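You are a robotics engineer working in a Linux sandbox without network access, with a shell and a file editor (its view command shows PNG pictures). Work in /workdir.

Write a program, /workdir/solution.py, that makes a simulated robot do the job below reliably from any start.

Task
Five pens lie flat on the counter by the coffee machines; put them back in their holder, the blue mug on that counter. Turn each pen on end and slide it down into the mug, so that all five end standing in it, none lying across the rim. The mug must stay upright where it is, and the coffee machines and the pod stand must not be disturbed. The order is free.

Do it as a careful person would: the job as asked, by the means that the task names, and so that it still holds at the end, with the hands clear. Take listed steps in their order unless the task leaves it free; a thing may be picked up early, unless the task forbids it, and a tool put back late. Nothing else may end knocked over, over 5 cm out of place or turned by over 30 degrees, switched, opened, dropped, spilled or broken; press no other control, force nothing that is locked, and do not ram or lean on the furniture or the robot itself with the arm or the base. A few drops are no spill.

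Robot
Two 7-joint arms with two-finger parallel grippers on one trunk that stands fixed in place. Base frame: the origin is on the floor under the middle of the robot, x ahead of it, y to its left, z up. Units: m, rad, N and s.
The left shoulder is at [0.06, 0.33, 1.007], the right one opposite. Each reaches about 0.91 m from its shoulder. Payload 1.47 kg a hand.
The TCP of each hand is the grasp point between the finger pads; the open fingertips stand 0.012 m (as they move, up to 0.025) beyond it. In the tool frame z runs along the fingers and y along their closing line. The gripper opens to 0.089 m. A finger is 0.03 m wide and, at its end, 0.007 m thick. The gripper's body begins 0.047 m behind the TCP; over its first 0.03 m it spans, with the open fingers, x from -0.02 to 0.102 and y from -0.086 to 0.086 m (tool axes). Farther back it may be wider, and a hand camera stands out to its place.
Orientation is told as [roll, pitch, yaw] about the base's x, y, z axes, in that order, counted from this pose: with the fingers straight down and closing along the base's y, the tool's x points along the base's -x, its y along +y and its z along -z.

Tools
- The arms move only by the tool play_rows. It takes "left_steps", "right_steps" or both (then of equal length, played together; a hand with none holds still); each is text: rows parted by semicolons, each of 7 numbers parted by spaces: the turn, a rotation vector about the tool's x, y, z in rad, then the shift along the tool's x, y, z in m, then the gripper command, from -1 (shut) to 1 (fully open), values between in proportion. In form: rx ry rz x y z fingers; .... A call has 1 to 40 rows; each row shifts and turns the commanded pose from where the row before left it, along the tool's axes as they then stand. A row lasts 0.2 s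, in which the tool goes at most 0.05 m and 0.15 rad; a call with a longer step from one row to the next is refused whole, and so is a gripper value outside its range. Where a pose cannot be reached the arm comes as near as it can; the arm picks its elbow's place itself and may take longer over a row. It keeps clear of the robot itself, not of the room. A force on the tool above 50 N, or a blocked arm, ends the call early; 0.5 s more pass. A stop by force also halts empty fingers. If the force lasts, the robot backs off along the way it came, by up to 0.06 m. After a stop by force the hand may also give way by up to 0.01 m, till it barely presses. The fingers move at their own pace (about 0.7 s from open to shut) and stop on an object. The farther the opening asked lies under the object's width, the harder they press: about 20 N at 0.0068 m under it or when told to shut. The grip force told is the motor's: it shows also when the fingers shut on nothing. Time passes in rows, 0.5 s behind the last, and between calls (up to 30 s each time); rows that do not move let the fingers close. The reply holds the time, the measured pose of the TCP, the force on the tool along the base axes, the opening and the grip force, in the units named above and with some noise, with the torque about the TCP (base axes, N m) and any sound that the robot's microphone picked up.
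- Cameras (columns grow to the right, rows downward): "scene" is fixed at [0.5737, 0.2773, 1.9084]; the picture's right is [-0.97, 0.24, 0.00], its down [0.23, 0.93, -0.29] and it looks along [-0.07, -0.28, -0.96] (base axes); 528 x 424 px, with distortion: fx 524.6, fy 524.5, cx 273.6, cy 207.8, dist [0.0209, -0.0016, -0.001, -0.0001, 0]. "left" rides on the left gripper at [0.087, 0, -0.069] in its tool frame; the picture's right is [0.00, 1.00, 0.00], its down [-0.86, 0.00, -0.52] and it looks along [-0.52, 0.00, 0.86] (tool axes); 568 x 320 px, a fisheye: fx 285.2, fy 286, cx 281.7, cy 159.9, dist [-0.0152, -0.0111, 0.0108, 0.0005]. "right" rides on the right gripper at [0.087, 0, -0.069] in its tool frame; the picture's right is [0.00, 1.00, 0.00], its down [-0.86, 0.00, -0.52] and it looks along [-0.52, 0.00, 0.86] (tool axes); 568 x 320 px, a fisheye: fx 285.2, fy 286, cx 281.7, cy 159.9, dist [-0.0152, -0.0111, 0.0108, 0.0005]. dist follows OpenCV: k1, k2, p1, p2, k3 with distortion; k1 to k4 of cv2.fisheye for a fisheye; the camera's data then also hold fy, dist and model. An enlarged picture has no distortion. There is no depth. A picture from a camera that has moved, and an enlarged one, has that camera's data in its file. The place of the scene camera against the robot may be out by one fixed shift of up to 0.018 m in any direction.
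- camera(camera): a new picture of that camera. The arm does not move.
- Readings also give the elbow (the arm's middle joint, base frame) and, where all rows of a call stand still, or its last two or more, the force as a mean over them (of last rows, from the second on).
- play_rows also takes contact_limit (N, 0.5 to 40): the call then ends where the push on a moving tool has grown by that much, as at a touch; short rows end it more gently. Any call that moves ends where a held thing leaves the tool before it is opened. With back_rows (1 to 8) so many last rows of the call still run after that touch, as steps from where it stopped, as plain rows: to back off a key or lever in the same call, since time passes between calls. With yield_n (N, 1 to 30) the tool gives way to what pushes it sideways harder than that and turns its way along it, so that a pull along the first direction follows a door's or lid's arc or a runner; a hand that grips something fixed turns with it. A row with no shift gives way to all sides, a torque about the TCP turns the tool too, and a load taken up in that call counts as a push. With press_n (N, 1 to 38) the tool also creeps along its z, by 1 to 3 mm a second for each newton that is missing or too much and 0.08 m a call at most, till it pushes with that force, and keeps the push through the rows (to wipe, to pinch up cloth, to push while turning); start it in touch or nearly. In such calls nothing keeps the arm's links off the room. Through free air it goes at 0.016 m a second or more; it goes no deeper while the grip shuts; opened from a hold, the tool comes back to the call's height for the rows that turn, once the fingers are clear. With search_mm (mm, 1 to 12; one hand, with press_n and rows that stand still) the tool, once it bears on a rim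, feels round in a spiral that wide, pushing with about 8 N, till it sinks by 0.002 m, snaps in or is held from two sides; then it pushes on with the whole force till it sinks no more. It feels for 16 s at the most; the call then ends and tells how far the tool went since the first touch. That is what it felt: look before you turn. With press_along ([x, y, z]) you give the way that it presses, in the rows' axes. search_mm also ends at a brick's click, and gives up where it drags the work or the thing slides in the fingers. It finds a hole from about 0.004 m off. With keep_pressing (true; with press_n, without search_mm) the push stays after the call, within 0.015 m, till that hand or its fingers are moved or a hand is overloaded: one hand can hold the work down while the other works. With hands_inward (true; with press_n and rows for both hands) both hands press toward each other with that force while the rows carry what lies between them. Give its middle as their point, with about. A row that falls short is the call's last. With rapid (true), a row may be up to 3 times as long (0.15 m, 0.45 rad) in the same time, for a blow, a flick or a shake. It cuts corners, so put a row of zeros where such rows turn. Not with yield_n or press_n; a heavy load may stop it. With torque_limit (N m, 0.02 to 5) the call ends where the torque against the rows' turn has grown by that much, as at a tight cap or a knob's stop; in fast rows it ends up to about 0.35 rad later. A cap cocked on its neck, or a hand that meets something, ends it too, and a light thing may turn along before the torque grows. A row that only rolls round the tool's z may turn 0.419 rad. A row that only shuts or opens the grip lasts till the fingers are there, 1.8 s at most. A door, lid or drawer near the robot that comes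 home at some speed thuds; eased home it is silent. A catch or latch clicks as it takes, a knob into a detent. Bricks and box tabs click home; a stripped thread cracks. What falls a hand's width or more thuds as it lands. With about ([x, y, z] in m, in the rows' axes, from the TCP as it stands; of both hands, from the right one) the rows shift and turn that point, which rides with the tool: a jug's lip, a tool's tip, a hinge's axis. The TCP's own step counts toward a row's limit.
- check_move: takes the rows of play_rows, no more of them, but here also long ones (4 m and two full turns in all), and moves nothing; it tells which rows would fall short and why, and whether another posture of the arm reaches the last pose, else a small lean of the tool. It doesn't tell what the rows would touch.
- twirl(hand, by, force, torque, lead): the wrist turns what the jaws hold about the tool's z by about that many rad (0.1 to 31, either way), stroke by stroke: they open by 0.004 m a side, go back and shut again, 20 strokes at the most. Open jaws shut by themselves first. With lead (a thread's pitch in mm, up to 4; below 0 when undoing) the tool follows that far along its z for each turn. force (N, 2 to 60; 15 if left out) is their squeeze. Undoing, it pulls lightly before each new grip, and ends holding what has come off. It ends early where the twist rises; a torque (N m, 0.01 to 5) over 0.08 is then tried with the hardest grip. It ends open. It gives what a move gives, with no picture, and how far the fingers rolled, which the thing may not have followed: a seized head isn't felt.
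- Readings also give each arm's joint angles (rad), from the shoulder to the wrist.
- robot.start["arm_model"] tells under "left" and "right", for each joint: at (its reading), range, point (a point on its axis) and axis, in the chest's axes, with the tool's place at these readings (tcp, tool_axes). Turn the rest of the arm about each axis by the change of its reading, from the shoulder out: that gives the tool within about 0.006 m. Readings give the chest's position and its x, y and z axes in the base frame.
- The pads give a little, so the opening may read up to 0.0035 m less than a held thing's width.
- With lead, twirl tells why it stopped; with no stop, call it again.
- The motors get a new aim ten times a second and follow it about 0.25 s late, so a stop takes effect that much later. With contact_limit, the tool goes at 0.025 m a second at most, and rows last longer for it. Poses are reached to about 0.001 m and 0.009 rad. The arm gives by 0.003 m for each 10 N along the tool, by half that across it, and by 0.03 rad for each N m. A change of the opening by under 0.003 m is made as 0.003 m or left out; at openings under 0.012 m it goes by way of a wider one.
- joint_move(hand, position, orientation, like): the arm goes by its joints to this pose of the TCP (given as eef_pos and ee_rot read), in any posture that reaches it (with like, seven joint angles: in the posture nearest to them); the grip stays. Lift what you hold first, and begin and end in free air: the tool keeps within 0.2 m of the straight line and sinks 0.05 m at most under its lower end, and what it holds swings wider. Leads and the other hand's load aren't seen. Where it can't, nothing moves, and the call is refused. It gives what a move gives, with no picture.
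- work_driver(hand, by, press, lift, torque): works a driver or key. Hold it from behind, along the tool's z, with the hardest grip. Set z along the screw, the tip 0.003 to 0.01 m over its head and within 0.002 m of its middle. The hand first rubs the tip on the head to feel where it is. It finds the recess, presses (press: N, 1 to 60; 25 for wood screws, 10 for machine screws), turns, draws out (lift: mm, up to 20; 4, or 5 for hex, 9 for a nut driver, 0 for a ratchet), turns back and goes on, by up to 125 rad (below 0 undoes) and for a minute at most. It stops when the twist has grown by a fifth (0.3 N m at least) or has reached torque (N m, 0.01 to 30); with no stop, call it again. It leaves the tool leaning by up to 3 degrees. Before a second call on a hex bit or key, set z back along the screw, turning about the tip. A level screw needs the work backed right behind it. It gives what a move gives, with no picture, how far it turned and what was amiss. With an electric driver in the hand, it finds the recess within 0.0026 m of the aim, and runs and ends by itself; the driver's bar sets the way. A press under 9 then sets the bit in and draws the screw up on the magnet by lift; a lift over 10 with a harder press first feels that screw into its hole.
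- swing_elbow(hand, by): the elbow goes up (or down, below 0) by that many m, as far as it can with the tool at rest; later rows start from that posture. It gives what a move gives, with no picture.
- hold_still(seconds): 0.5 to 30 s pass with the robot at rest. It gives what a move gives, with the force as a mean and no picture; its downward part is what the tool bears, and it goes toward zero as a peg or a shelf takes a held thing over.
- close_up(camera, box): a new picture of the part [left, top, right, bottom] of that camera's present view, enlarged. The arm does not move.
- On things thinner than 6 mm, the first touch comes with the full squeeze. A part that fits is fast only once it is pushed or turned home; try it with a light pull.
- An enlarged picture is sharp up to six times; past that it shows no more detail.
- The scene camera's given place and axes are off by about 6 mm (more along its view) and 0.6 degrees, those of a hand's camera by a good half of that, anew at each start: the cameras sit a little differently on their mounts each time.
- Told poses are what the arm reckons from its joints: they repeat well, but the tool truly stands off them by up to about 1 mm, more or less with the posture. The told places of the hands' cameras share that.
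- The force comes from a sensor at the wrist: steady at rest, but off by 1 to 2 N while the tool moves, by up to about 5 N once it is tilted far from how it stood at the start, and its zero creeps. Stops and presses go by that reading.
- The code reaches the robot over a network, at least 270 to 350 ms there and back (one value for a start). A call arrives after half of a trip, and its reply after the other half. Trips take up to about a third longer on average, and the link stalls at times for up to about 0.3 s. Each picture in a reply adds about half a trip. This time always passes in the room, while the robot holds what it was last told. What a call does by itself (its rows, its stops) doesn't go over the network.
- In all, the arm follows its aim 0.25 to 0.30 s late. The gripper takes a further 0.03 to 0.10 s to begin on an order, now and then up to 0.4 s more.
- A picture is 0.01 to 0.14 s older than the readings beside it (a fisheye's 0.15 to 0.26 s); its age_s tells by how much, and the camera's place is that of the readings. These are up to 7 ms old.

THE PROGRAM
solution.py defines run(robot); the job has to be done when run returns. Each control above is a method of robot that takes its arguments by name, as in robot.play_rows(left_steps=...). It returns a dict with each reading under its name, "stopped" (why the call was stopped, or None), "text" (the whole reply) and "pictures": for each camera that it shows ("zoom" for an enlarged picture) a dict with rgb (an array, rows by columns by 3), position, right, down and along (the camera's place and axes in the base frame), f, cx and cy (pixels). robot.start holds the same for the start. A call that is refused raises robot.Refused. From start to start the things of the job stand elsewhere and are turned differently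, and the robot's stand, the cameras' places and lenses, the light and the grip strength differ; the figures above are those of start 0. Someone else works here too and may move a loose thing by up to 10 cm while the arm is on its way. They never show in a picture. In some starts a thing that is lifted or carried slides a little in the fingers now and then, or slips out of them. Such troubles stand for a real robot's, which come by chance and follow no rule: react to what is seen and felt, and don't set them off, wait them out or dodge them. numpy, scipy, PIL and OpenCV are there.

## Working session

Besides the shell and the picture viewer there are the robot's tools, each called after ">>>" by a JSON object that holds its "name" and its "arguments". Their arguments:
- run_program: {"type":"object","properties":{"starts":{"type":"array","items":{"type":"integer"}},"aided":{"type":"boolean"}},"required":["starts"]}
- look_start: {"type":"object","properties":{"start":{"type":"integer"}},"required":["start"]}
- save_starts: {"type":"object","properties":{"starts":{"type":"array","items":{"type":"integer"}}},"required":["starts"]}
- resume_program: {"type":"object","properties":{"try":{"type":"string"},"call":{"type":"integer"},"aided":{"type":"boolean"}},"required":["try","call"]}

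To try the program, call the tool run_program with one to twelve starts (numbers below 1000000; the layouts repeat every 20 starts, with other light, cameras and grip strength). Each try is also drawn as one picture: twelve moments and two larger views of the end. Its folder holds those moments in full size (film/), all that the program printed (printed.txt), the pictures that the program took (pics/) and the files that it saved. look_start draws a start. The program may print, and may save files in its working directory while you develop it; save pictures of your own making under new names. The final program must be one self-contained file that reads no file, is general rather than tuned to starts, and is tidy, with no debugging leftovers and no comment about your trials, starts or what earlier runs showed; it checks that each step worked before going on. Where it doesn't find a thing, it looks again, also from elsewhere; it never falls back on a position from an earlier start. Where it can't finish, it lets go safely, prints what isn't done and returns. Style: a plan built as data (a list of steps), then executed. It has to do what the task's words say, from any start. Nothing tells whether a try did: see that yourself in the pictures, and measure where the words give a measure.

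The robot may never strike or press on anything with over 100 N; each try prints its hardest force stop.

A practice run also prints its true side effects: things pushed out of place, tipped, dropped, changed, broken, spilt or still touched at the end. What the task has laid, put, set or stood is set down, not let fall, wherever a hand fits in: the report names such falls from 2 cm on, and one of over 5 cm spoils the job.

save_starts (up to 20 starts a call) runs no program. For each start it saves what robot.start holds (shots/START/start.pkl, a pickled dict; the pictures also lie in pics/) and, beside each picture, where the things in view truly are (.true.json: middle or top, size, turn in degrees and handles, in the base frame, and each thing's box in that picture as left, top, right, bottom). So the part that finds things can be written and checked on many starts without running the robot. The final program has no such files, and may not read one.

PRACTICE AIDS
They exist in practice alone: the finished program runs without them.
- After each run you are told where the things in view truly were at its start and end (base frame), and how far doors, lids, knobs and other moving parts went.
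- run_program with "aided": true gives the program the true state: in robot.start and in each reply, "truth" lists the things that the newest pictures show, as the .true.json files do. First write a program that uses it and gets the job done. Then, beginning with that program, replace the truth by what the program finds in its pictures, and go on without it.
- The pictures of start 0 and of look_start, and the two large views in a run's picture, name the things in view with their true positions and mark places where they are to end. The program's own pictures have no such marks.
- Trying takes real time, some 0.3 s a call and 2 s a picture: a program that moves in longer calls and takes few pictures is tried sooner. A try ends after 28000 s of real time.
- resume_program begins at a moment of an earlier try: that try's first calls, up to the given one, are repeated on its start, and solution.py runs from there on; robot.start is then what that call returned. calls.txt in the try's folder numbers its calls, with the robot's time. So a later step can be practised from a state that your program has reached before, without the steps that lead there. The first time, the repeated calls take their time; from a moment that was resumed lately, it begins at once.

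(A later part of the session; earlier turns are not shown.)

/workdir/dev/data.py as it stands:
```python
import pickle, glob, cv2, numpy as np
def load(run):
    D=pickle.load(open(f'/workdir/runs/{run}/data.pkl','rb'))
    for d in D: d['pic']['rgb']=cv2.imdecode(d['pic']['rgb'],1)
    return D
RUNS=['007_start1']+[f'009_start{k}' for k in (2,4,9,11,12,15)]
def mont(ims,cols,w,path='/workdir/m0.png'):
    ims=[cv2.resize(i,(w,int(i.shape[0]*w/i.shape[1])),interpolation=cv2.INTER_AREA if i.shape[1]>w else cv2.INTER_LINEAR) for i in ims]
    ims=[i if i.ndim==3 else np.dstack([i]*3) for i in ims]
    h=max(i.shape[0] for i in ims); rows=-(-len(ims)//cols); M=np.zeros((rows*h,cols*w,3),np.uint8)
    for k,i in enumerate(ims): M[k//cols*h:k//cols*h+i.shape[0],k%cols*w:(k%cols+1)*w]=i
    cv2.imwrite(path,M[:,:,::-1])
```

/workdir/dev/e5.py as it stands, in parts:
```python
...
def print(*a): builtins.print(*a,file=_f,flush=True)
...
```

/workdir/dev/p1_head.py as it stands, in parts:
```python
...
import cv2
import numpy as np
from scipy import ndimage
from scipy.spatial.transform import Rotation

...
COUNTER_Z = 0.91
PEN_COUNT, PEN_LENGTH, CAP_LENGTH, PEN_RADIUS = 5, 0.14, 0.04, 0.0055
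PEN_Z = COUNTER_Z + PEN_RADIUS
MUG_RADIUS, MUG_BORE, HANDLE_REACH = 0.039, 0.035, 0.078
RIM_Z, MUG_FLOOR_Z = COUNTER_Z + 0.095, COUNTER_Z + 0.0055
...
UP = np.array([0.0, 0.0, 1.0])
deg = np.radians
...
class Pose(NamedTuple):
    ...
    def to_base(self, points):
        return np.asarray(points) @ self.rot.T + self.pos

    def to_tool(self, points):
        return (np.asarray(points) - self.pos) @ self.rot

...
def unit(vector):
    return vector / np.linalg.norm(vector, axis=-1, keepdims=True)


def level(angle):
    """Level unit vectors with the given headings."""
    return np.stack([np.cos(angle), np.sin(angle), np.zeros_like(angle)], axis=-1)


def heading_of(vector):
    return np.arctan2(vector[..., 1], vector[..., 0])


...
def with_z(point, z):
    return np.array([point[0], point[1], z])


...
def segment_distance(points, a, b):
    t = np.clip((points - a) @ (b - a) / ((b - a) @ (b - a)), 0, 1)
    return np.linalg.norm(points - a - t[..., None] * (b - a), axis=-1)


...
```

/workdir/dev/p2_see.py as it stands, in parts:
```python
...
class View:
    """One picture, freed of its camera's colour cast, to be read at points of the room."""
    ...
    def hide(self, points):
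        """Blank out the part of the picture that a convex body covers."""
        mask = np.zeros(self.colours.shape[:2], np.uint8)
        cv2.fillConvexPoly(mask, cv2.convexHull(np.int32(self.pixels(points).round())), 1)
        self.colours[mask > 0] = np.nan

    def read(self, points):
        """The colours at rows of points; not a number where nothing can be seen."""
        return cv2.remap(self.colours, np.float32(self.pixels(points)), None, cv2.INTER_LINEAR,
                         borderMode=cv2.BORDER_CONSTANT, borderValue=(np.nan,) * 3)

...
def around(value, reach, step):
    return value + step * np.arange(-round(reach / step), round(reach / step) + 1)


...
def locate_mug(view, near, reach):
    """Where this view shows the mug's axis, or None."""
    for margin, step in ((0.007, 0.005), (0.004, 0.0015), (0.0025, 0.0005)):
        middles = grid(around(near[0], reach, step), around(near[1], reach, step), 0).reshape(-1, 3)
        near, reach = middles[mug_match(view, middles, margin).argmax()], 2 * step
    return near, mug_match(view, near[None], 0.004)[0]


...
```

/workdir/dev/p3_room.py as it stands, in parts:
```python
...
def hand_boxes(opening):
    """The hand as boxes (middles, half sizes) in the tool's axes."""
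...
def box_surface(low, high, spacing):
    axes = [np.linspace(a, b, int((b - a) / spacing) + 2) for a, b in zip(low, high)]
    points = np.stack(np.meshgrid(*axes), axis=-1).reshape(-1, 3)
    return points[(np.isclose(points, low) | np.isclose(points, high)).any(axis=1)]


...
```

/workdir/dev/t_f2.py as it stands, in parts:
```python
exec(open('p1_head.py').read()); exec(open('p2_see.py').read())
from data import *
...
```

```bash
cd /workdir/dev; python3 - <<'E'
s=open('p2_see.py').read()
s+='''

def mug_hull(middle):
    ring = middle + (MUG_RADIUS + 0.002) * level(deg(np.arange(0, 360, 15)))
    return np.vstack([ring + COUNTER_Z * UP, ring + RIM_Z * UP])


def pen_match(view, middle, axis, side, alongs, acrosses):
    """How well pens fit that point their caps along an axis, at a grid of offsets from a middle.

    A barrel is a stripe paler than both its sides, a cap a dark one of another colour than they.
    """
    along_step, across_step = alongs[1] - alongs[0], acrosses[1] - acrosses[0]
    stations, lanes = around(0, PEN_LENGTH / 2 - along_step / 2, along_step), around(0, 0.0095, across_step)
    line = middle + np.outer(alongs[0] + stations[0] + along_step * np.arange(len(alongs) + len(stations) - 1), axis)
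    sight = unit(line - view.eye) @ axis
    line += np.outer(0.8 * PEN_RADIUS * np.clip(sight / np.sqrt(1.001 - sight ** 2), -2, 2), axis)
    across = acrosses[0] + lanes[0] + across_step * np.arange(len(acrosses) + len(lanes) - 1)
    strip = np.log(view.read(line[:, None] + np.outer(across, side)) + 0.1)

    def mean(values, where, axis):
        return sliding_window_view(values, len(where), axis)[..., where].mean(axis=-1)

    inner = mean(strip, abs(lanes) < 0.0042, 1)
    sides = np.array([mean(strip, lanes > 0.0065, 1), mean(strip, lanes < -0.0065, 1)])
    pale = inner.min(axis=-1)
    barrel = np.minimum(np.tanh((pale - sides.min(axis=-1)).min(axis=0) / 0.12), (pale + 0.7) / 0.3)
    cap = np.minimum(np.tanh(np.linalg.norm(inner - sides, axis=-1).min(axis=0) / 0.5), (-0.25 - pale) / 0.3)
    on_cap = stations > PEN_LENGTH / 2 - CAP_LENGTH
    parts = []
    for evidence, where in ((barrel, ~on_cap), (cap, on_cap)):
        seen = mean(np.isfinite(evidence), where, 0)
        parts.append(mean(np.nan_to_num(np.maximum(evidence, -0.3)), where, 0) / np.maximum(seen, 0.6))
    return (parts[0] + parts[1] + np.minimum(*parts)) / 3


def pen_along(middle, axis):
    """A pen as its two ends, the capped one last."""
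    return middle + np.outer([-PEN_LENGTH / 2, PEN_LENGTH / 2], axis)


def lying_matches(view, middle, headings, reach, steps):
    """Scores, middles and headings of lying pens tried around a middle."""
    alongs, acrosses = around(0, reach, steps[0]), around(0, reach, steps[1])
    for heading in headings:
        axis, side = level(heading), level(heading + np.pi / 2)
        score = pen_match(view, middle, axis, side, alongs, acrosses)
        for i, j in np.argwhere((score > 0.2) & (score == ndimage.maximum_filter(score, 7))):
            yield score[i, j], middle + alongs[i] * axis + acrosses[j] * side, heading


def refine_pen(view, pen, reach, swing):
    """The score and the ends of the lying pen that fits best near a given one, or None."""
    best = None, pen.mean(axis=0), heading_of(pen[1] - pen[0])
    for turn, steps in ((deg(2), (0.002, 0.001)), (deg(0.5), (0.001, 0.0005))):
        best = max(lying_matches(view, best[1], around(best[2], swing, turn), reach, steps),
                   key=lambda match: match[0], default=None)
        if best is None:
            return None
        reach, swing = 0.004, turn
    return best[0], pen_along(best[1], level(best[2]))


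def find_pens(view, middle, reach):
    """The scores and the ends of the pens that lie around a middle, the plainest first."""
    found = []
    matches = lying_matches(view, middle, deg(np.arange(0, 360, 4.0)), reach, (0.005, 0.002))
    for score, middle, heading in sorted(matches, key=lambda match: -match[0]):
        pen = pen_along(middle, level(heading))
        if not any(is_same_pen(pen, other) for _, other in found):
            found.append((score, pen))
    return [refine_pen(view, pen, 0.006, deg(4)) or (0,pen) for _, pen in found[:14]]


def is_same_pen(pen, other, margin=0.008):
    return (segment_distance(np.linspace(*pen, 15), *other) < margin).mean() > 0.3
'''
open('p2_see.py','w').write(s)
h=open('p1_head.py').read()
h=h.replace("import numpy as np\n","import numpy as np\nfrom numpy.lib.stride_tricks import sliding_window_view\n")
open('p1_head.py','w').write(h)
E
cat > t_pen.py <<'E'
exec(open('p1_head.py').read()); exec(open('p2_see.py').read())
from data import *
import time,sys
C=pickle.load(open('calib.pkl','rb')); mean=np.mean([c[0] for c in C.values()],0)
for r in RUNS[:int(sys.argv[1])]:
    D=load(r); print(r); seen={}
    for d in D:
        key=(d['tag'],d['cam']); seen[key]=seen.get(key,0)+1
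        if d['tag'] not in('survey','after') or seen[key]!=(3 if d['tag']=='after' else 1): continue
        if d['tag']=='survey': T=D[0]['truth']
        else: T=d['truth']
        v=View(d['pic'])
        if d['cam']!='scene': v.eye+=d['poses'][d['cam']][1]@(C[int(r[9:]),d['cam']][0]-mean)
        p,s=locate_mug(v,np.array([0.7,0,0]),0.25); v.hide(mug_hull(p))
        t=time.time(); F=find_pens(v,np.array([0.68,0,PEN_Z]),0.33); t=time.time()-t
        true=[pen_along(with_z(o['centre'],PEN_Z),level(deg(o['yaw']-90))) for o in T if o['name'].endswith('pen') and o['centre'][2]<0.92]
        out=[]
        for s,pen in F:
            e=min([pen-q for q in true],key=lambda e:np.abs(e).max(),default=np.ones((2,3)))
            out.append('%.2f(%.0f,%.0f)'%(s,*e.mean(0)[:2]*1000) if np.abs(e).max()<0.03 else 'X%.2f[%.2f,%.2f]'%(s,*pen.mean(0)[:2]))
        print('  ',key,len(true),'%.1fs'%t,' '.join(out))
E
python3 t_pen.py 7
```

```text
007_start1
   ('survey', 'scene') 5 3.4s 0.94(-10,3) 0.93(-9,2) 0.87(-11,3) X0.80[0.94,-0.11] 0.82(-8,-3) X0.72[0.97,-0.22] 0.71(-7,-5) X0.61[0.98,-0.10] X0.59[0.99,-0.31] X0.56[0.94,-0.06] X0.51[0.99,-0.14] X0.57[1.00,-0.25] X0.49[0.98,-0.17] X0.44[0.97,0.10]
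   ('survey', 'left') 5 2.4s 0.96(0,1) 0.95(-1,1) 0.91(0,0) 0.76(-0,-2) 0.73(-1,-3) X0.53[0.58,-0.23] X0.40[0.82,0.30] X0.39[0.54,-0.03] X0.37[0.62,0.16] X0.38[0.62,0.13] X0.34[0.43,0.28] X0.37[0.58,0.14] X0.35[0.54,0.33] X0.42[0.63,0.25]
   ('survey', 'right') 5 2.0s 0.91(2,4) 0.82(-9,6) 0.81(4,10) 0.68(5,12) 0.47(4,10) X0.36[0.58,-0.17] X0.38[0.54,-0.10] X0.33[0.41,-0.29] X0.33[0.63,-0.26] X0.30[0.57,-0.14] X0.30[0.53,-0.34] X0.28[0.55,-0.20] X0.33[0.60,-0.29] X0.32[0.95,-0.02]
   ('after', 'left') 3 2.4s 0.95(-1,0) 0.80(-1,-1) 0.69(-1,1) X0.57[0.87,-0.11] X0.49[0.86,-0.07] X0.43[0.87,-0.11] X0.40[0.82,0.30] X0.36[0.92,-0.14] X0.37[0.63,0.13] X0.36[0.62,0.16] X0.34[0.85,-0.08] X0.35[0.54,0.33] X0.38[0.30,-0.26] X0.32[0.93,0.17]
   ('after', 'right') 2 1.8s X0.71[1.05,-0.04] X0.65[1.03,-0.02] 0.56(1,3) X0.55[1.10,-0.03] X0.36[0.54,-0.08] X0.41[0.94,0.19] X0.32[0.62,-0.12] X0.33[0.58,0.31] X0.36[0.90,0.24] X0.32[0.61,-0.19] X0.32[0.28,0.11] X0.31[1.02,-0.03] X0.34[0.90,0.12] X0.33[0.83,0.14]
009_start2
   ('survey', 'scene') 5 2.5s 0.97(16,-8) 0.95(17,-10) 0.90(16,-7) 0.86(16,-19) 0.86(16,-21) X0.53[0.90,-0.16] X0.51[0.93,-0.13] X0.56[0.95,0.03] X0.41[0.56,0.07] X0.41[0.91,-0.11] X0.43[0.93,0.22] X0.40[0.92,-0.12] X0.45[0.93,-0.14] X0.43[0.89,-0.16]
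   ('survey', 'left') 5 2.4s 0.96(-3,0) 0.93(-4,0) 0.89(-3,-0) 0.78(-4,-1) 0.65(-4,-2) X0.59[0.91,-0.16] X0.44[0.85,0.35] X0.45[0.61,0.28] X0.40[0.62,0.15] X0.40[0.55,0.09] X0.35[0.94,-0.20] X0.35[0.87,0.22] X0.34[0.58,0.25] X0.36[0.64,0.25]
   ('survey', 'right') 5 2.4s 0.94(2,-1) 0.89(1,3) 0.79(1,2) 0.67(29,-3) X0.52[0.55,0.11] X0.46[0.55,0.12] X0.45[0.51,-0.12] 0.40(0,1) X0.40[0.44,-0.29] X0.38[0.49,-0.10] X0.35[0.61,-0.28] X0.35[0.64,-0.25] X0.34[0.80,-0.39] X0.33[0.38,-0.02]
   ('after', 'left') 3 2.3s 0.94(-4,0) 0.71(-3,-0) 0.63(-4,-2) X0.44[0.86,0.35] X0.51[0.91,-0.15] X0.39[0.61,0.28] X0.39[0.62,0.15] X0.37[0.88,0.22] X0.30[0.55,0.10] X0.37[0.63,0.24] X0.32[0.94,-0.19] X0.44[0.58,0.17] X0.33[0.93,-0.24] X0.32[0.80,0.30]
009_start4
   ('survey', 'scene') 5 2.6s 0.97(-5,-1) 0.92(-5,-2) 0.88(-5,-2) X0.47[0.88,-0.02] 0.57(-4,-6) 0.57(-5,-7) X0.47[0.88,-0.21] X0.38[0.86,-0.21] X0.45[0.81,0.22] X0.45[0.80,0.21] X0.41[0.91,-0.17] X0.36[0.88,-0.22] X0.33[0.85,0.02] X0.34[0.82,-0.01]
   ('survey', 'left') 5 2.4s 0.94(0,-2) 0.94(0,-2) 0.91(-1,-2) X0.66[0.86,0.26] 0.60(1,-9) X0.59[0.82,0.25] X0.50[0.89,0.21] 0.51(1,-11) X0.54[0.59,0.13] X0.46[0.58,0.32] X0.49[0.93,0.25] X0.45[0.92,-0.28] X0.54[0.53,-0.29] X0.30[0.55,0.32]
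   ('survey', 'right') 5 2.3s 0.91(3,1) 0.88(2,4) 0.85(2,5) 0.76(3,8) X0.39[0.55,-0.10] X0.35[0.54,-0.19] X0.33[0.52,-0.19] X0.34[0.34,0.16] X0.28[0.65,-0.26] X0.41[0.87,0.30] X0.35[0.81,0.24] X0.33[0.38,-0.03] X0.33[0.96,-0.07] X0.33[0.94,-0.20]
   ('after', 'left') 3 2.3s X0.93[0.70,0.13] X0.67[0.86,0.26] 0.67(2,-9) X0.59[0.81,0.25] 0.52(2,-10) X0.49[0.89,0.21] X0.54[0.93,0.25] X0.44[0.58,0.32] X0.44[0.92,-0.28] X0.39[0.59,0.13] X0.34[0.95,-0.29] X0.28[0.55,0.32] X0.32[0.62,0.30] X0.32[0.97,-0.08]
   ('after', 'right') 2 1.9s X0.72[1.04,-0.09] X0.73[1.03,-0.06] X0.59[1.10,-0.07] X0.48[0.51,-0.13] X0.54[0.56,-0.20] X0.37[0.78,0.23] X0.41[0.63,-0.27] X0.42[1.00,-0.08] X0.42[1.07,-0.06] X0.36[0.43,-0.12] X0.37[0.62,0.34] X0.38[0.52,0.30] X0.37[0.24,0.09] X0.36[0.45,-0.08]
009_start9
   ('survey', 'scene') 5 3.0s 0.98(-14,14) 0.90(-14,9) 0.94(-14,13) 0.94(-15,8) 0.88(-15,16) X0.58[0.52,-0.30] X0.57[0.85,0.19] X0.50[0.48,-0.16] X0.42[0.89,0.18] X0.43[0.86,0.18] X0.39[0.87,0.09] X0.37[0.84,-0.14] X0.44[0.85,0.11] X0.35[0.87,0.24]
   ('survey', 'left') 5 2.5s 0.95(2,2) 0.94(2,2) 0.89(1,2) X0.65[0.91,0.26] 0.66(2,-3) X0.58[0.81,0.25] 0.70(1,-2) X0.53[0.91,0.26] X0.42[0.92,-0.27] X0.38[0.59,0.32] X0.36[0.55,0.33] X0.36[0.57,0.11] X0.44[0.87,0.22] X0.44[0.87,0.12]
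   ('survey', 'right') 5 2.4s 0.89(-1,6) 0.91(1,2) 0.88(-1,4) 0.80(-1,7) X0.33[0.65,-0.26] X0.34[0.54,-0.19] X0.38[0.55,-0.09] X0.33[0.56,-0.33] X0.37[0.86,0.29] X0.34[0.34,0.16] X0.29[0.52,-0.19] X0.34[0.44,-0.28] X0.33[0.94,-0.20] X0.33[0.38,-0.02]
   ('after', 'right') 2 2.4s 0.91(1,2) 0.79(-3,3) X0.56[0.52,-0.19] X0.41[0.55,-0.10] X0.40[0.49,-0.09] X0.33[0.56,-0.33] X0.36[0.57,-0.19] X0.31[0.58,-0.13] X0.43[0.86,0.30] X0.33[0.63,0.34] X0.34[0.34,0.16] X0.34[0.64,-0.25] X0.33[0.37,-0.02] X0.30[0.52,-0.19]
   ('after', 'left') 2 2.2s 0.88(3,-0) X0.67[1.00,-0.16] 0.53(2,-8) X0.58[0.47,0.15] X0.50[0.45,-0.31] X0.43[0.44,-0.02] X0.43[0.91,0.25] X0.42[1.00,-0.15] X0.46[1.00,-0.13] X0.40[0.45,0.22] X0.39[0.56,0.05] X0.32[0.89,0.25] X0.38[1.05,0.19] X0.39[0.95,0.19]
009_start11
   ('survey', 'scene') 5 2.5s 0.98(5,0) 0.95(4,-1) 0.92(2,-3) 0.88(5,1) 0.85(1,-4) X0.51[0.87,-0.19] X0.48[0.87,-0.19] X0.42[0.88,-0.19] X0.37[0.87,-0.11] X0.49[0.54,-0.20] X0.33[0.81,0.29] X0.29[0.89,-0.11] X0.32[0.51,0.28] X0.33[0.52,0.33]
   ('survey', 'left') 5 2.4s 0.94(-1,0) 0.95(-1,-1) 0.89(-1,-1) 0.75(-2,-5) 0.65(-2,-6) X0.49[0.93,-0.26] X0.51[0.58,0.12] X0.41[0.77,0.30] X0.36[0.61,0.29] X0.35[0.83,0.28] X0.34[0.62,0.26] X0.34[0.94,-0.22] X0.35[0.62,0.15] X0.28[0.93,-0.21]
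   ('survey', 'right') 5 2.4s 0.96(1,-4) 0.89(-1,-2) 0.81(-1,-3) X0.58[0.62,-0.16] X0.36[0.57,-0.20] X0.36[0.58,-0.17] X0.34[0.43,-0.29] 0.34(3,12) X0.33[0.55,-0.11] 0.34(-1,-1) X0.34[0.63,-0.26] X0.33[0.38,-0.06] X0.33[0.97,-0.03] X0.36[0.51,-0.21]
   ('after', 'left') 3 2.4s 0.94(-1,-1) 0.70(-1,-4) 0.61(-1,-6) X0.64[0.93,-0.27] X0.51[0.58,0.12] X0.38[0.76,0.30] X0.34[0.94,-0.22] X0.29[0.92,-0.22] X0.36[0.83,0.28] X0.39[0.91,-0.25] X0.35[0.54,0.33] X0.33[0.44,0.28] X0.33[0.97,-0.04] X0.30[0.93,-0.21]
009_start12
   ('survey', 'scene') 5 2.6s 0.96(-13,6) 0.92(-13,5) 0.86(-13,7) X0.61[0.96,-0.17] X0.64[0.98,-0.13] X0.63[1.07,-0.21] X0.52[0.97,-0.14] X0.51[0.95,-0.13] X0.43[1.02,0.20] X0.43[0.95,-0.16] X0.46[0.99,0.20] X0.47[0.96,-0.15] X0.48[1.07,-0.15] X0.49[0.99,-0.10]
   ('survey', 'left') 5 2.6s 0.94(1,0) 0.96(-0,0) 0.92(0,0) 0.70(2,-6) X0.66[0.87,0.25] 0.61(2,-8) X0.46[0.59,0.32] X0.46[0.92,-0.28] X0.52[0.58,0.13] X0.40[0.54,0.34] X0.43[0.87,0.12] X0.35[0.89,0.22] X0.41[0.57,0.19] X0.52[0.53,-0.29]
   ('survey', 'right') 5 2.3s 0.84(-1,1) 0.87(1,0) 0.83(-1,1) 0.73(0,3) X0.41[0.93,-0.12] X0.39[0.65,-0.26] X0.44[0.52,-0.19] X0.47[0.87,0.30] X0.32[0.93,-0.13] X0.34[0.64,-0.25] X0.33[0.37,-0.02] X0.33[0.97,-0.08] X0.33[0.96,-0.09] X0.27[0.94,-0.15]
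   ('after', 'left') 2 2.6s 0.82(2,-5) 0.77(2,-6) X0.68[0.87,0.25] X0.47[0.92,-0.28] X0.45[0.59,0.32] X0.40[0.54,0.34] X0.42[0.86,0.12] X0.44[0.87,0.22] X0.35[0.89,0.12] X0.33[0.81,0.16] X0.29[0.91,0.12] X0.35[0.93,0.21] X0.32[0.43,0.29] X0.32[0.96,-0.08]
   ('after', 'right') 2 1.8s X0.72[0.58,-0.26] X0.67[1.03,-0.05] 0.50(-9,5) X0.50[1.03,-0.06] X0.45[1.07,-0.00] X0.38[0.55,-0.10] X0.42[0.49,-0.14] X0.41[0.51,-0.27] X0.40[0.55,-0.26] X0.34[0.63,-0.23] X0.45[0.99,-0.07] X0.33[0.26,0.09] X0.33[0.58,-0.30] X0.30[0.55,-0.25]
009_start15
   ('survey', 'scene') 5 2.7s 0.98(-8,-4) 0.94(-8,-4) 0.91(-7,-8) 0.90(-8,-3) 0.89(-7,-9) X0.45[0.89,-0.18] X0.45[0.88,-0.14] X0.47[0.89,-0.18] X0.47[0.88,-0.12] X0.39[0.90,-0.14] X0.35[0.91,-0.18] X0.40[0.48,0.20] X0.35[0.88,-0.10] X0.41[0.86,-0.11]
   ('survey', 'left') 5 2.9s 0.97(0,1) 0.98(-1,1) 0.94(-1,1) 0.83(2,-8) 0.83(2,-6) X0.55[0.93,-0.25] X0.51[0.53,-0.29] X0.47[0.57,0.13] X0.38[0.95,-0.21] X0.36[0.93,-0.21] X0.41[0.77,0.31] X0.37[0.83,0.29] X0.35[0.62,0.26] X0.36[0.62,0.15]
   ('survey', 'right') 5 2.5s 0.93(0,-2) 0.82(-1,-1) 0.69(0,-2) X0.54[0.63,-0.16] X0.46[0.49,-0.08] X0.36[0.57,-0.24] X0.33[0.50,-0.20] X0.34[0.58,-0.13] X0.33[0.35,-0.00] X0.33[0.96,-0.03] X0.34[0.50,-0.26] X0.32[0.99,-0.22] X0.33[0.36,0.01] 0.31(26,-1)
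   ('after', 'left') 3 3.1s 0.97(0,0) 0.86(1,-6) 0.77(3,-8) X0.53[0.82,-0.11] X0.56[0.93,-0.27] X0.56[0.82,-0.11] X0.49[0.93,-0.23] X0.47[0.57,0.13] X0.39[0.83,0.29] X0.32[0.81,-0.05] X0.39[0.76,0.30] X0.36[0.54,0.32] X0.34[0.95,-0.22] X0.36[0.93,-0.21]
   ('after', 'right') 2 2.0s 0.78(-13,0) X0.70[0.98,-0.02] X0.66[1.00,-0.04] X0.54[1.04,-0.03] X0.48[0.96,-0.04] X0.38[0.91,0.19] X0.35[0.27,0.10] X0.37[0.63,0.02] X0.33[0.56,-0.20] X0.28[0.58,-0.18] X0.36[0.49,-0.04] X0.35[0.84,0.20] X0.33[0.51,-0.19] X0.34[0.56,0.32]
```

```bash
cd /workdir/dev; python3 - <<'E'
s=open('p2_see.py').read()
s=s.replace("    return (parts[0] + parts[1] + np.minimum(*parts)) / 3\n","    return parts\n")
s=s.replace("""        score = pen_match(view, middle, axis, side, alongs, acrosses)
""","""        barrel, cap = pen_match(view, middle, axis, side, alongs, acrosses)
        score = (barrel + cap + np.minimum(barrel, cap)) / 3
""")
open('p2_see.py','w').write(s)
E
cat > t_held.py <<'E'
exec(open('p1_head.py').read()); exec(open('p2_see.py').read()); exec(open('p3_room.py').read())
from data import *
import time,sys
C=pickle.load(open('calib.pkl','rb')); mean=np.mean([c[0] for c in C.values()],0)
def turned(held,angle):
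    pinch=held[0]+0.018*unit(held[1]-held[0])
    return pinch+Rotation.from_rotvec([0,-angle,0]).apply(held-pinch)
for r in RUNS:
    D=load(r); print(r)
    for d in D:
        if d['tag'] not in('gripped','lifted','over'): continue
        P=Pose(*d['poses'][d['cam']]); held=d['held']; mid=P.to_base(held.mean(0))
        ps=[o for o in d['truth'] if o['name'].endswith('pen')]
        if not ps: continue
        o=min(ps,key=lambda q:np.linalg.norm(q['centre']-mid)); off=P.to_tool(o['centre'])-held.mean(0); ax=unit(held[1]-held[0])
        if d['tag']=='gripped': sense=1 if level(deg(o['yaw']-90))@(P.rot@ax)>0 else -1
        v=View(d['pic']); v.eye+=P.rot@(C[int(r[9:]),d['cam']][0]-mean)
        m,h=hand_boxes(0.01)
        for a,b in list(zip(m,h))[:3]: v.hide(P.to_base(box_surface(a-b,a+b,0.02)))
        res=[]
        angles=deg(np.arange(-6,20,0.5))
        for a in angles:
            e=P.to_base(turned(held,a))
            b,c=pen_match(v,e.mean(0),sense*unit(e[1]-e[0]),P.rot[:,1],around(0,0.001,0.001),around(0,0.002,0.001))
            sc=(b*0.1+c*0.04)[1]/0.14; j=sc.argmax(); res.append((sc[j],b[1,j],c[1,j],j))
        res=np.array(res); k=res[:,0].argmax()
        perp=off@np.array([-ax[2],0,ax[0]])
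        print('   %-8s %5s sense %2d  true ang %.1f axial %.1f | est %.1f'%(d['tag'],d['cam'],sense,np.degrees(perp/0.052),off@ax*1000,np.degrees(angles[k])),np.round(res[k],2), 'drop at ±3°',np.round(res[k,0]-res[[max(k-6,0),min(k+6,len(res)-1)],0],3))
E
python3 t_held.py | grep -v gripped
```

```text
007_start1
   lifted    left sense  1  true ang 2.9 axial 0.1 | est 4.0 [0.87 0.87 0.89 1.  ] drop at ±3° [0.051 0.022]
   over      left sense  1  true ang 2.1 axial 2.3 | est 1.0 [0.96 0.98 0.9  2.  ] drop at ±3° [0.028 0.021]
   lifted    left sense  1  true ang 0.2 axial 0.1 | est 1.0 [0.84 0.78 0.99 1.  ] drop at ±3° [0.059 0.024]
   over      left sense  1  true ang 0.3 axial 1.1 | est -0.5 [0.93 0.96 0.86 3.  ] drop at ±3° [0.06 0.02]
   lifted    left sense  1  true ang -0.4 axial 0.1 | est 1.5 [0.88 0.84 0.97 4.  ] drop at ±3° [0.054 0.024]
   over      left sense  1  true ang 0.6 axial 0.3 | est 1.0 [0.97 0.97 0.98 4.  ] drop at ±3° [0.047 0.022]
   lifted    left sense -1  true ang 1.5 axial -0.1 | est 1.5 [0.65 0.91 0.   3.  ] drop at ±3° [0.04  0.001]
   over      left sense -1  true ang -0.2 axial 1.3 | est 16.0 [0.71 1.   0.   1.  ] drop at ±3° [0.009 0.003]
   lifted   right sense -1  true ang 0.7 axial -0.1 | est 15.0 [0.67 0.94 0.   1.  ] drop at ±3° [0.009 0.003]
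   over     right sense -1  true ang -1.2 axial 0.4 | est 4.0 [0.68 0.96 0.   2.  ] drop at ±3° [0.001 0.   ]
009_start2
   lifted    left sense  1  true ang 0.2 axial 0.0 | est 3.0 [0.93 0.94 0.92 4.  ] drop at ±3° [0.05  0.027]
   over      left sense  1  true ang -0.3 axial 0.4 | est 1.0 [0.96 0.97 0.93 3.  ] drop at ±3° [0.083 0.023]
   lifted    left sense  1  true ang -0.6 axial 0.1 | est 3.0 [0.93 0.92 0.95 4.  ] drop at ±3° [0.043 0.028]
   over      left sense  1  true ang 0.5 axial -0.1 | est 2.0 [0.97 0.98 0.94 3.  ] drop at ±3° [0.06  0.034]
009_start4
   lifted    left sense  1  true ang 0.7 axial -0.4 | est 1.0 [0.72 0.63 0.92 2.  ] drop at ±3° [0.058 0.021]
   over      left sense  1  true ang -0.3 axial 0.0 | est 0.5 [0.96 0.96 0.96 3.  ] drop at ±3° [0.052 0.025]
   lifted    left sense  1  true ang 0.6 axial -0.3 | est 0.5 [0.82 0.76 0.98 4.  ] drop at ±3° [0.076 0.02 ]
   over      left sense  1  true ang -0.1 axial 0.6 | est 0.5 [0.94 0.97 0.85 2.  ] drop at ±3° [0.056 0.032]
   lifted    left sense -1  true ang 3.1 axial -0.3 | est 19.5 [0.42 0.58 0.   4.  ] drop at ±3° [0.042 0.   ]
   over      left sense -1  true ang 5.6 axial 0.1 | est 19.5 [0.53 0.74 0.   2.  ] drop at ±3° [0.05 0.  ]
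   lifted   right sense -1  true ang -0.3 axial -0.3 | est -0.5 [0.65 0.91 0.   3.  ] drop at ±3° [0.048 0.002]
   over     right sense -1  true ang 0.5 axial 0.2 | est 12.0 [0.68 0.96 0.   3.  ] drop at ±3° [0.006 0.003]
   lifted   right sense -1  true ang 1.1 axial -0.4 | est 1.5 [0.64 0.89 0.   2.  ] drop at ±3° [0.046 0.002]
   over     right sense -1  true ang 2.7 axial 2.1 | est 17.0 [0.68 0.95 0.   3.  ] drop at ±3° [0.004 0.003]
009_start9
   lifted    left sense  1  true ang -0.2 axial 0.2 | est 1.5 [0.86 0.88 0.82 1.  ] drop at ±3° [0.049 0.027]
   over      left sense  1  true ang 0.8 axial -0.5 | est 1.0 [0.97 0.97 0.97 1.  ] drop at ±3° [0.049 0.027]
   lifted    left sense  1  true ang 0.4 axial -1.0 | est 1.5 [0.91 0.89 0.95 3.  ] drop at ±3° [0.067 0.022]
   over      left sense  1  true ang 0.3 axial -1.8 | est 1.5 [0.97 0.97 0.96 1.  ] drop at ±3° [0.074 0.026]
   lifted   right sense -1  true ang 0.1 axial 0.4 | est 13.5 [0.69 0.97 0.   0.  ] drop at ±3° [0.007 0.003]
   over     right sense -1  true ang -0.2 axial 0.1 | est 14.0 [0.68 0.95 0.   1.  ] drop at ±3° [0.004 0.004]
   lifted   right sense -1  true ang -0.1 axial 0.5 | est 7.5 [0.7  0.98 0.   0.  ] drop at ±3° [0.005 0.001]
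   over     right sense -1  true ang 0.3 axial 1.0 | est 12.5 [0.7  0.98 0.   2.  ] drop at ±3° [0.008 0.003]
009_start11
   lifted    left sense  1  true ang 0.4 axial 0.8 | est 2.5 [0.92 0.93 0.89 4.  ] drop at ±3° [0.037 0.024]
   over      left sense  1  true ang -0.2 axial 0.8 | est 0.5 [0.98 0.99 0.95 3.  ] drop at ±3° [0.072 0.021]
   lifted    left sense  1  true ang 0.1 axial -0.3 | est 3.0 [0.93 0.91 0.97 4.  ] drop at ±3° [0.044 0.026]
   over      left sense  1  true ang 0.4 axial 0.2 | est 1.5 [0.97 0.99 0.93 2.  ] drop at ±3° [0.066 0.029]
009_start12
   lifted    left sense  1  true ang 1.2 axial 0.3 | est 3.5 [0.86 0.85 0.88 2.  ] drop at ±3° [0.044 0.028]
   over      left sense  1  true ang 3.6 axial 1.1 | est 3.0 [0.98 0.99 0.97 3.  ] drop at ±3° [0.064 0.026]
   lifted    left sense  1  true ang -0.5 axial 0.4 | est 1.5 [0.91 0.88 0.98 3.  ] drop at ±3° [0.056 0.025]
   over      left sense  1  true ang 0.9 axial -0.2 | est 1.0 [0.96 0.97 0.94 3.  ] drop at ±3° [0.065 0.026]
   lifted    left sense  1  true ang 3.2 axial -0.1 | est 4.5 [0.85 0.82 0.94 4.  ] drop at ±3° [0.047 0.028]
   over      left sense  1  true ang 2.9 axial -0.6 | est 2.5 [0.95 0.94 0.99 2.  ] drop at ±3° [0.037 0.015]
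   lifted   right sense -1  true ang -0.0 axial -0.4 | est 1.5 [0.68 0.95 0.   2.  ] drop at ±3° [0.047 0.001]
   over     right sense -1  true ang 0.5 axial -0.8 | est 17.5 [0.71 0.99 0.   4.  ] drop at ±3° [0.004 0.001]
   lifted   right sense -1  true ang 1.4 axial -0.6 | est 9.5 [0.67 0.94 0.   2.  ] drop at ±3° [0.006 0.004]
   over     right sense -1  true ang 3.3 axial -0.1 | est 9.5 [0.71 1.   0.   3.  ] drop at ±3° [0.004 0.   ]
009_start15
   lifted    left sense  1  true ang -0.2 axial 0.4 | est 1.0 [0.91 0.92 0.9  3.  ] drop at ±3° [0.05  0.018]
   over      left sense  1  true ang -0.6 axial 2.9 | est -1.0 [0.96 0.97 0.94 2.  ] drop at ±3° [0.038 0.023]
   lifted    left sense  1  true ang 0.5 axial 0.5 | est 1.5 [0.9  0.87 0.99 3.  ] drop at ±3° [0.054 0.02 ]
   over      left sense  1  true ang -0.6 axial 2.4 | est 0.0 [0.94 0.97 0.88 3.  ] drop at ±3° [0.059 0.019]
   lifted    left sense  1  true ang 1.0 axial 0.6 | est 2.0 [0.88 0.83 0.98 2.  ] drop at ±3° [0.042 0.027]
   over      left sense  1  true ang -0.6 axial 2.9 | est 0.0 [0.94 0.94 0.95 3.  ] drop at ±3° [0.029 0.02 ]
   lifted    left sense -1  true ang 2.9 axial 0.8 | est 15.5 [0.64 0.89 0.   2.  ] drop at ±3° [0.005 0.005]
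   over      left sense -1  true ang 3.5 axial 3.0 | est 8.0 [0.7  0.99 0.   2.  ] drop at ±3° [0. 0.]
```

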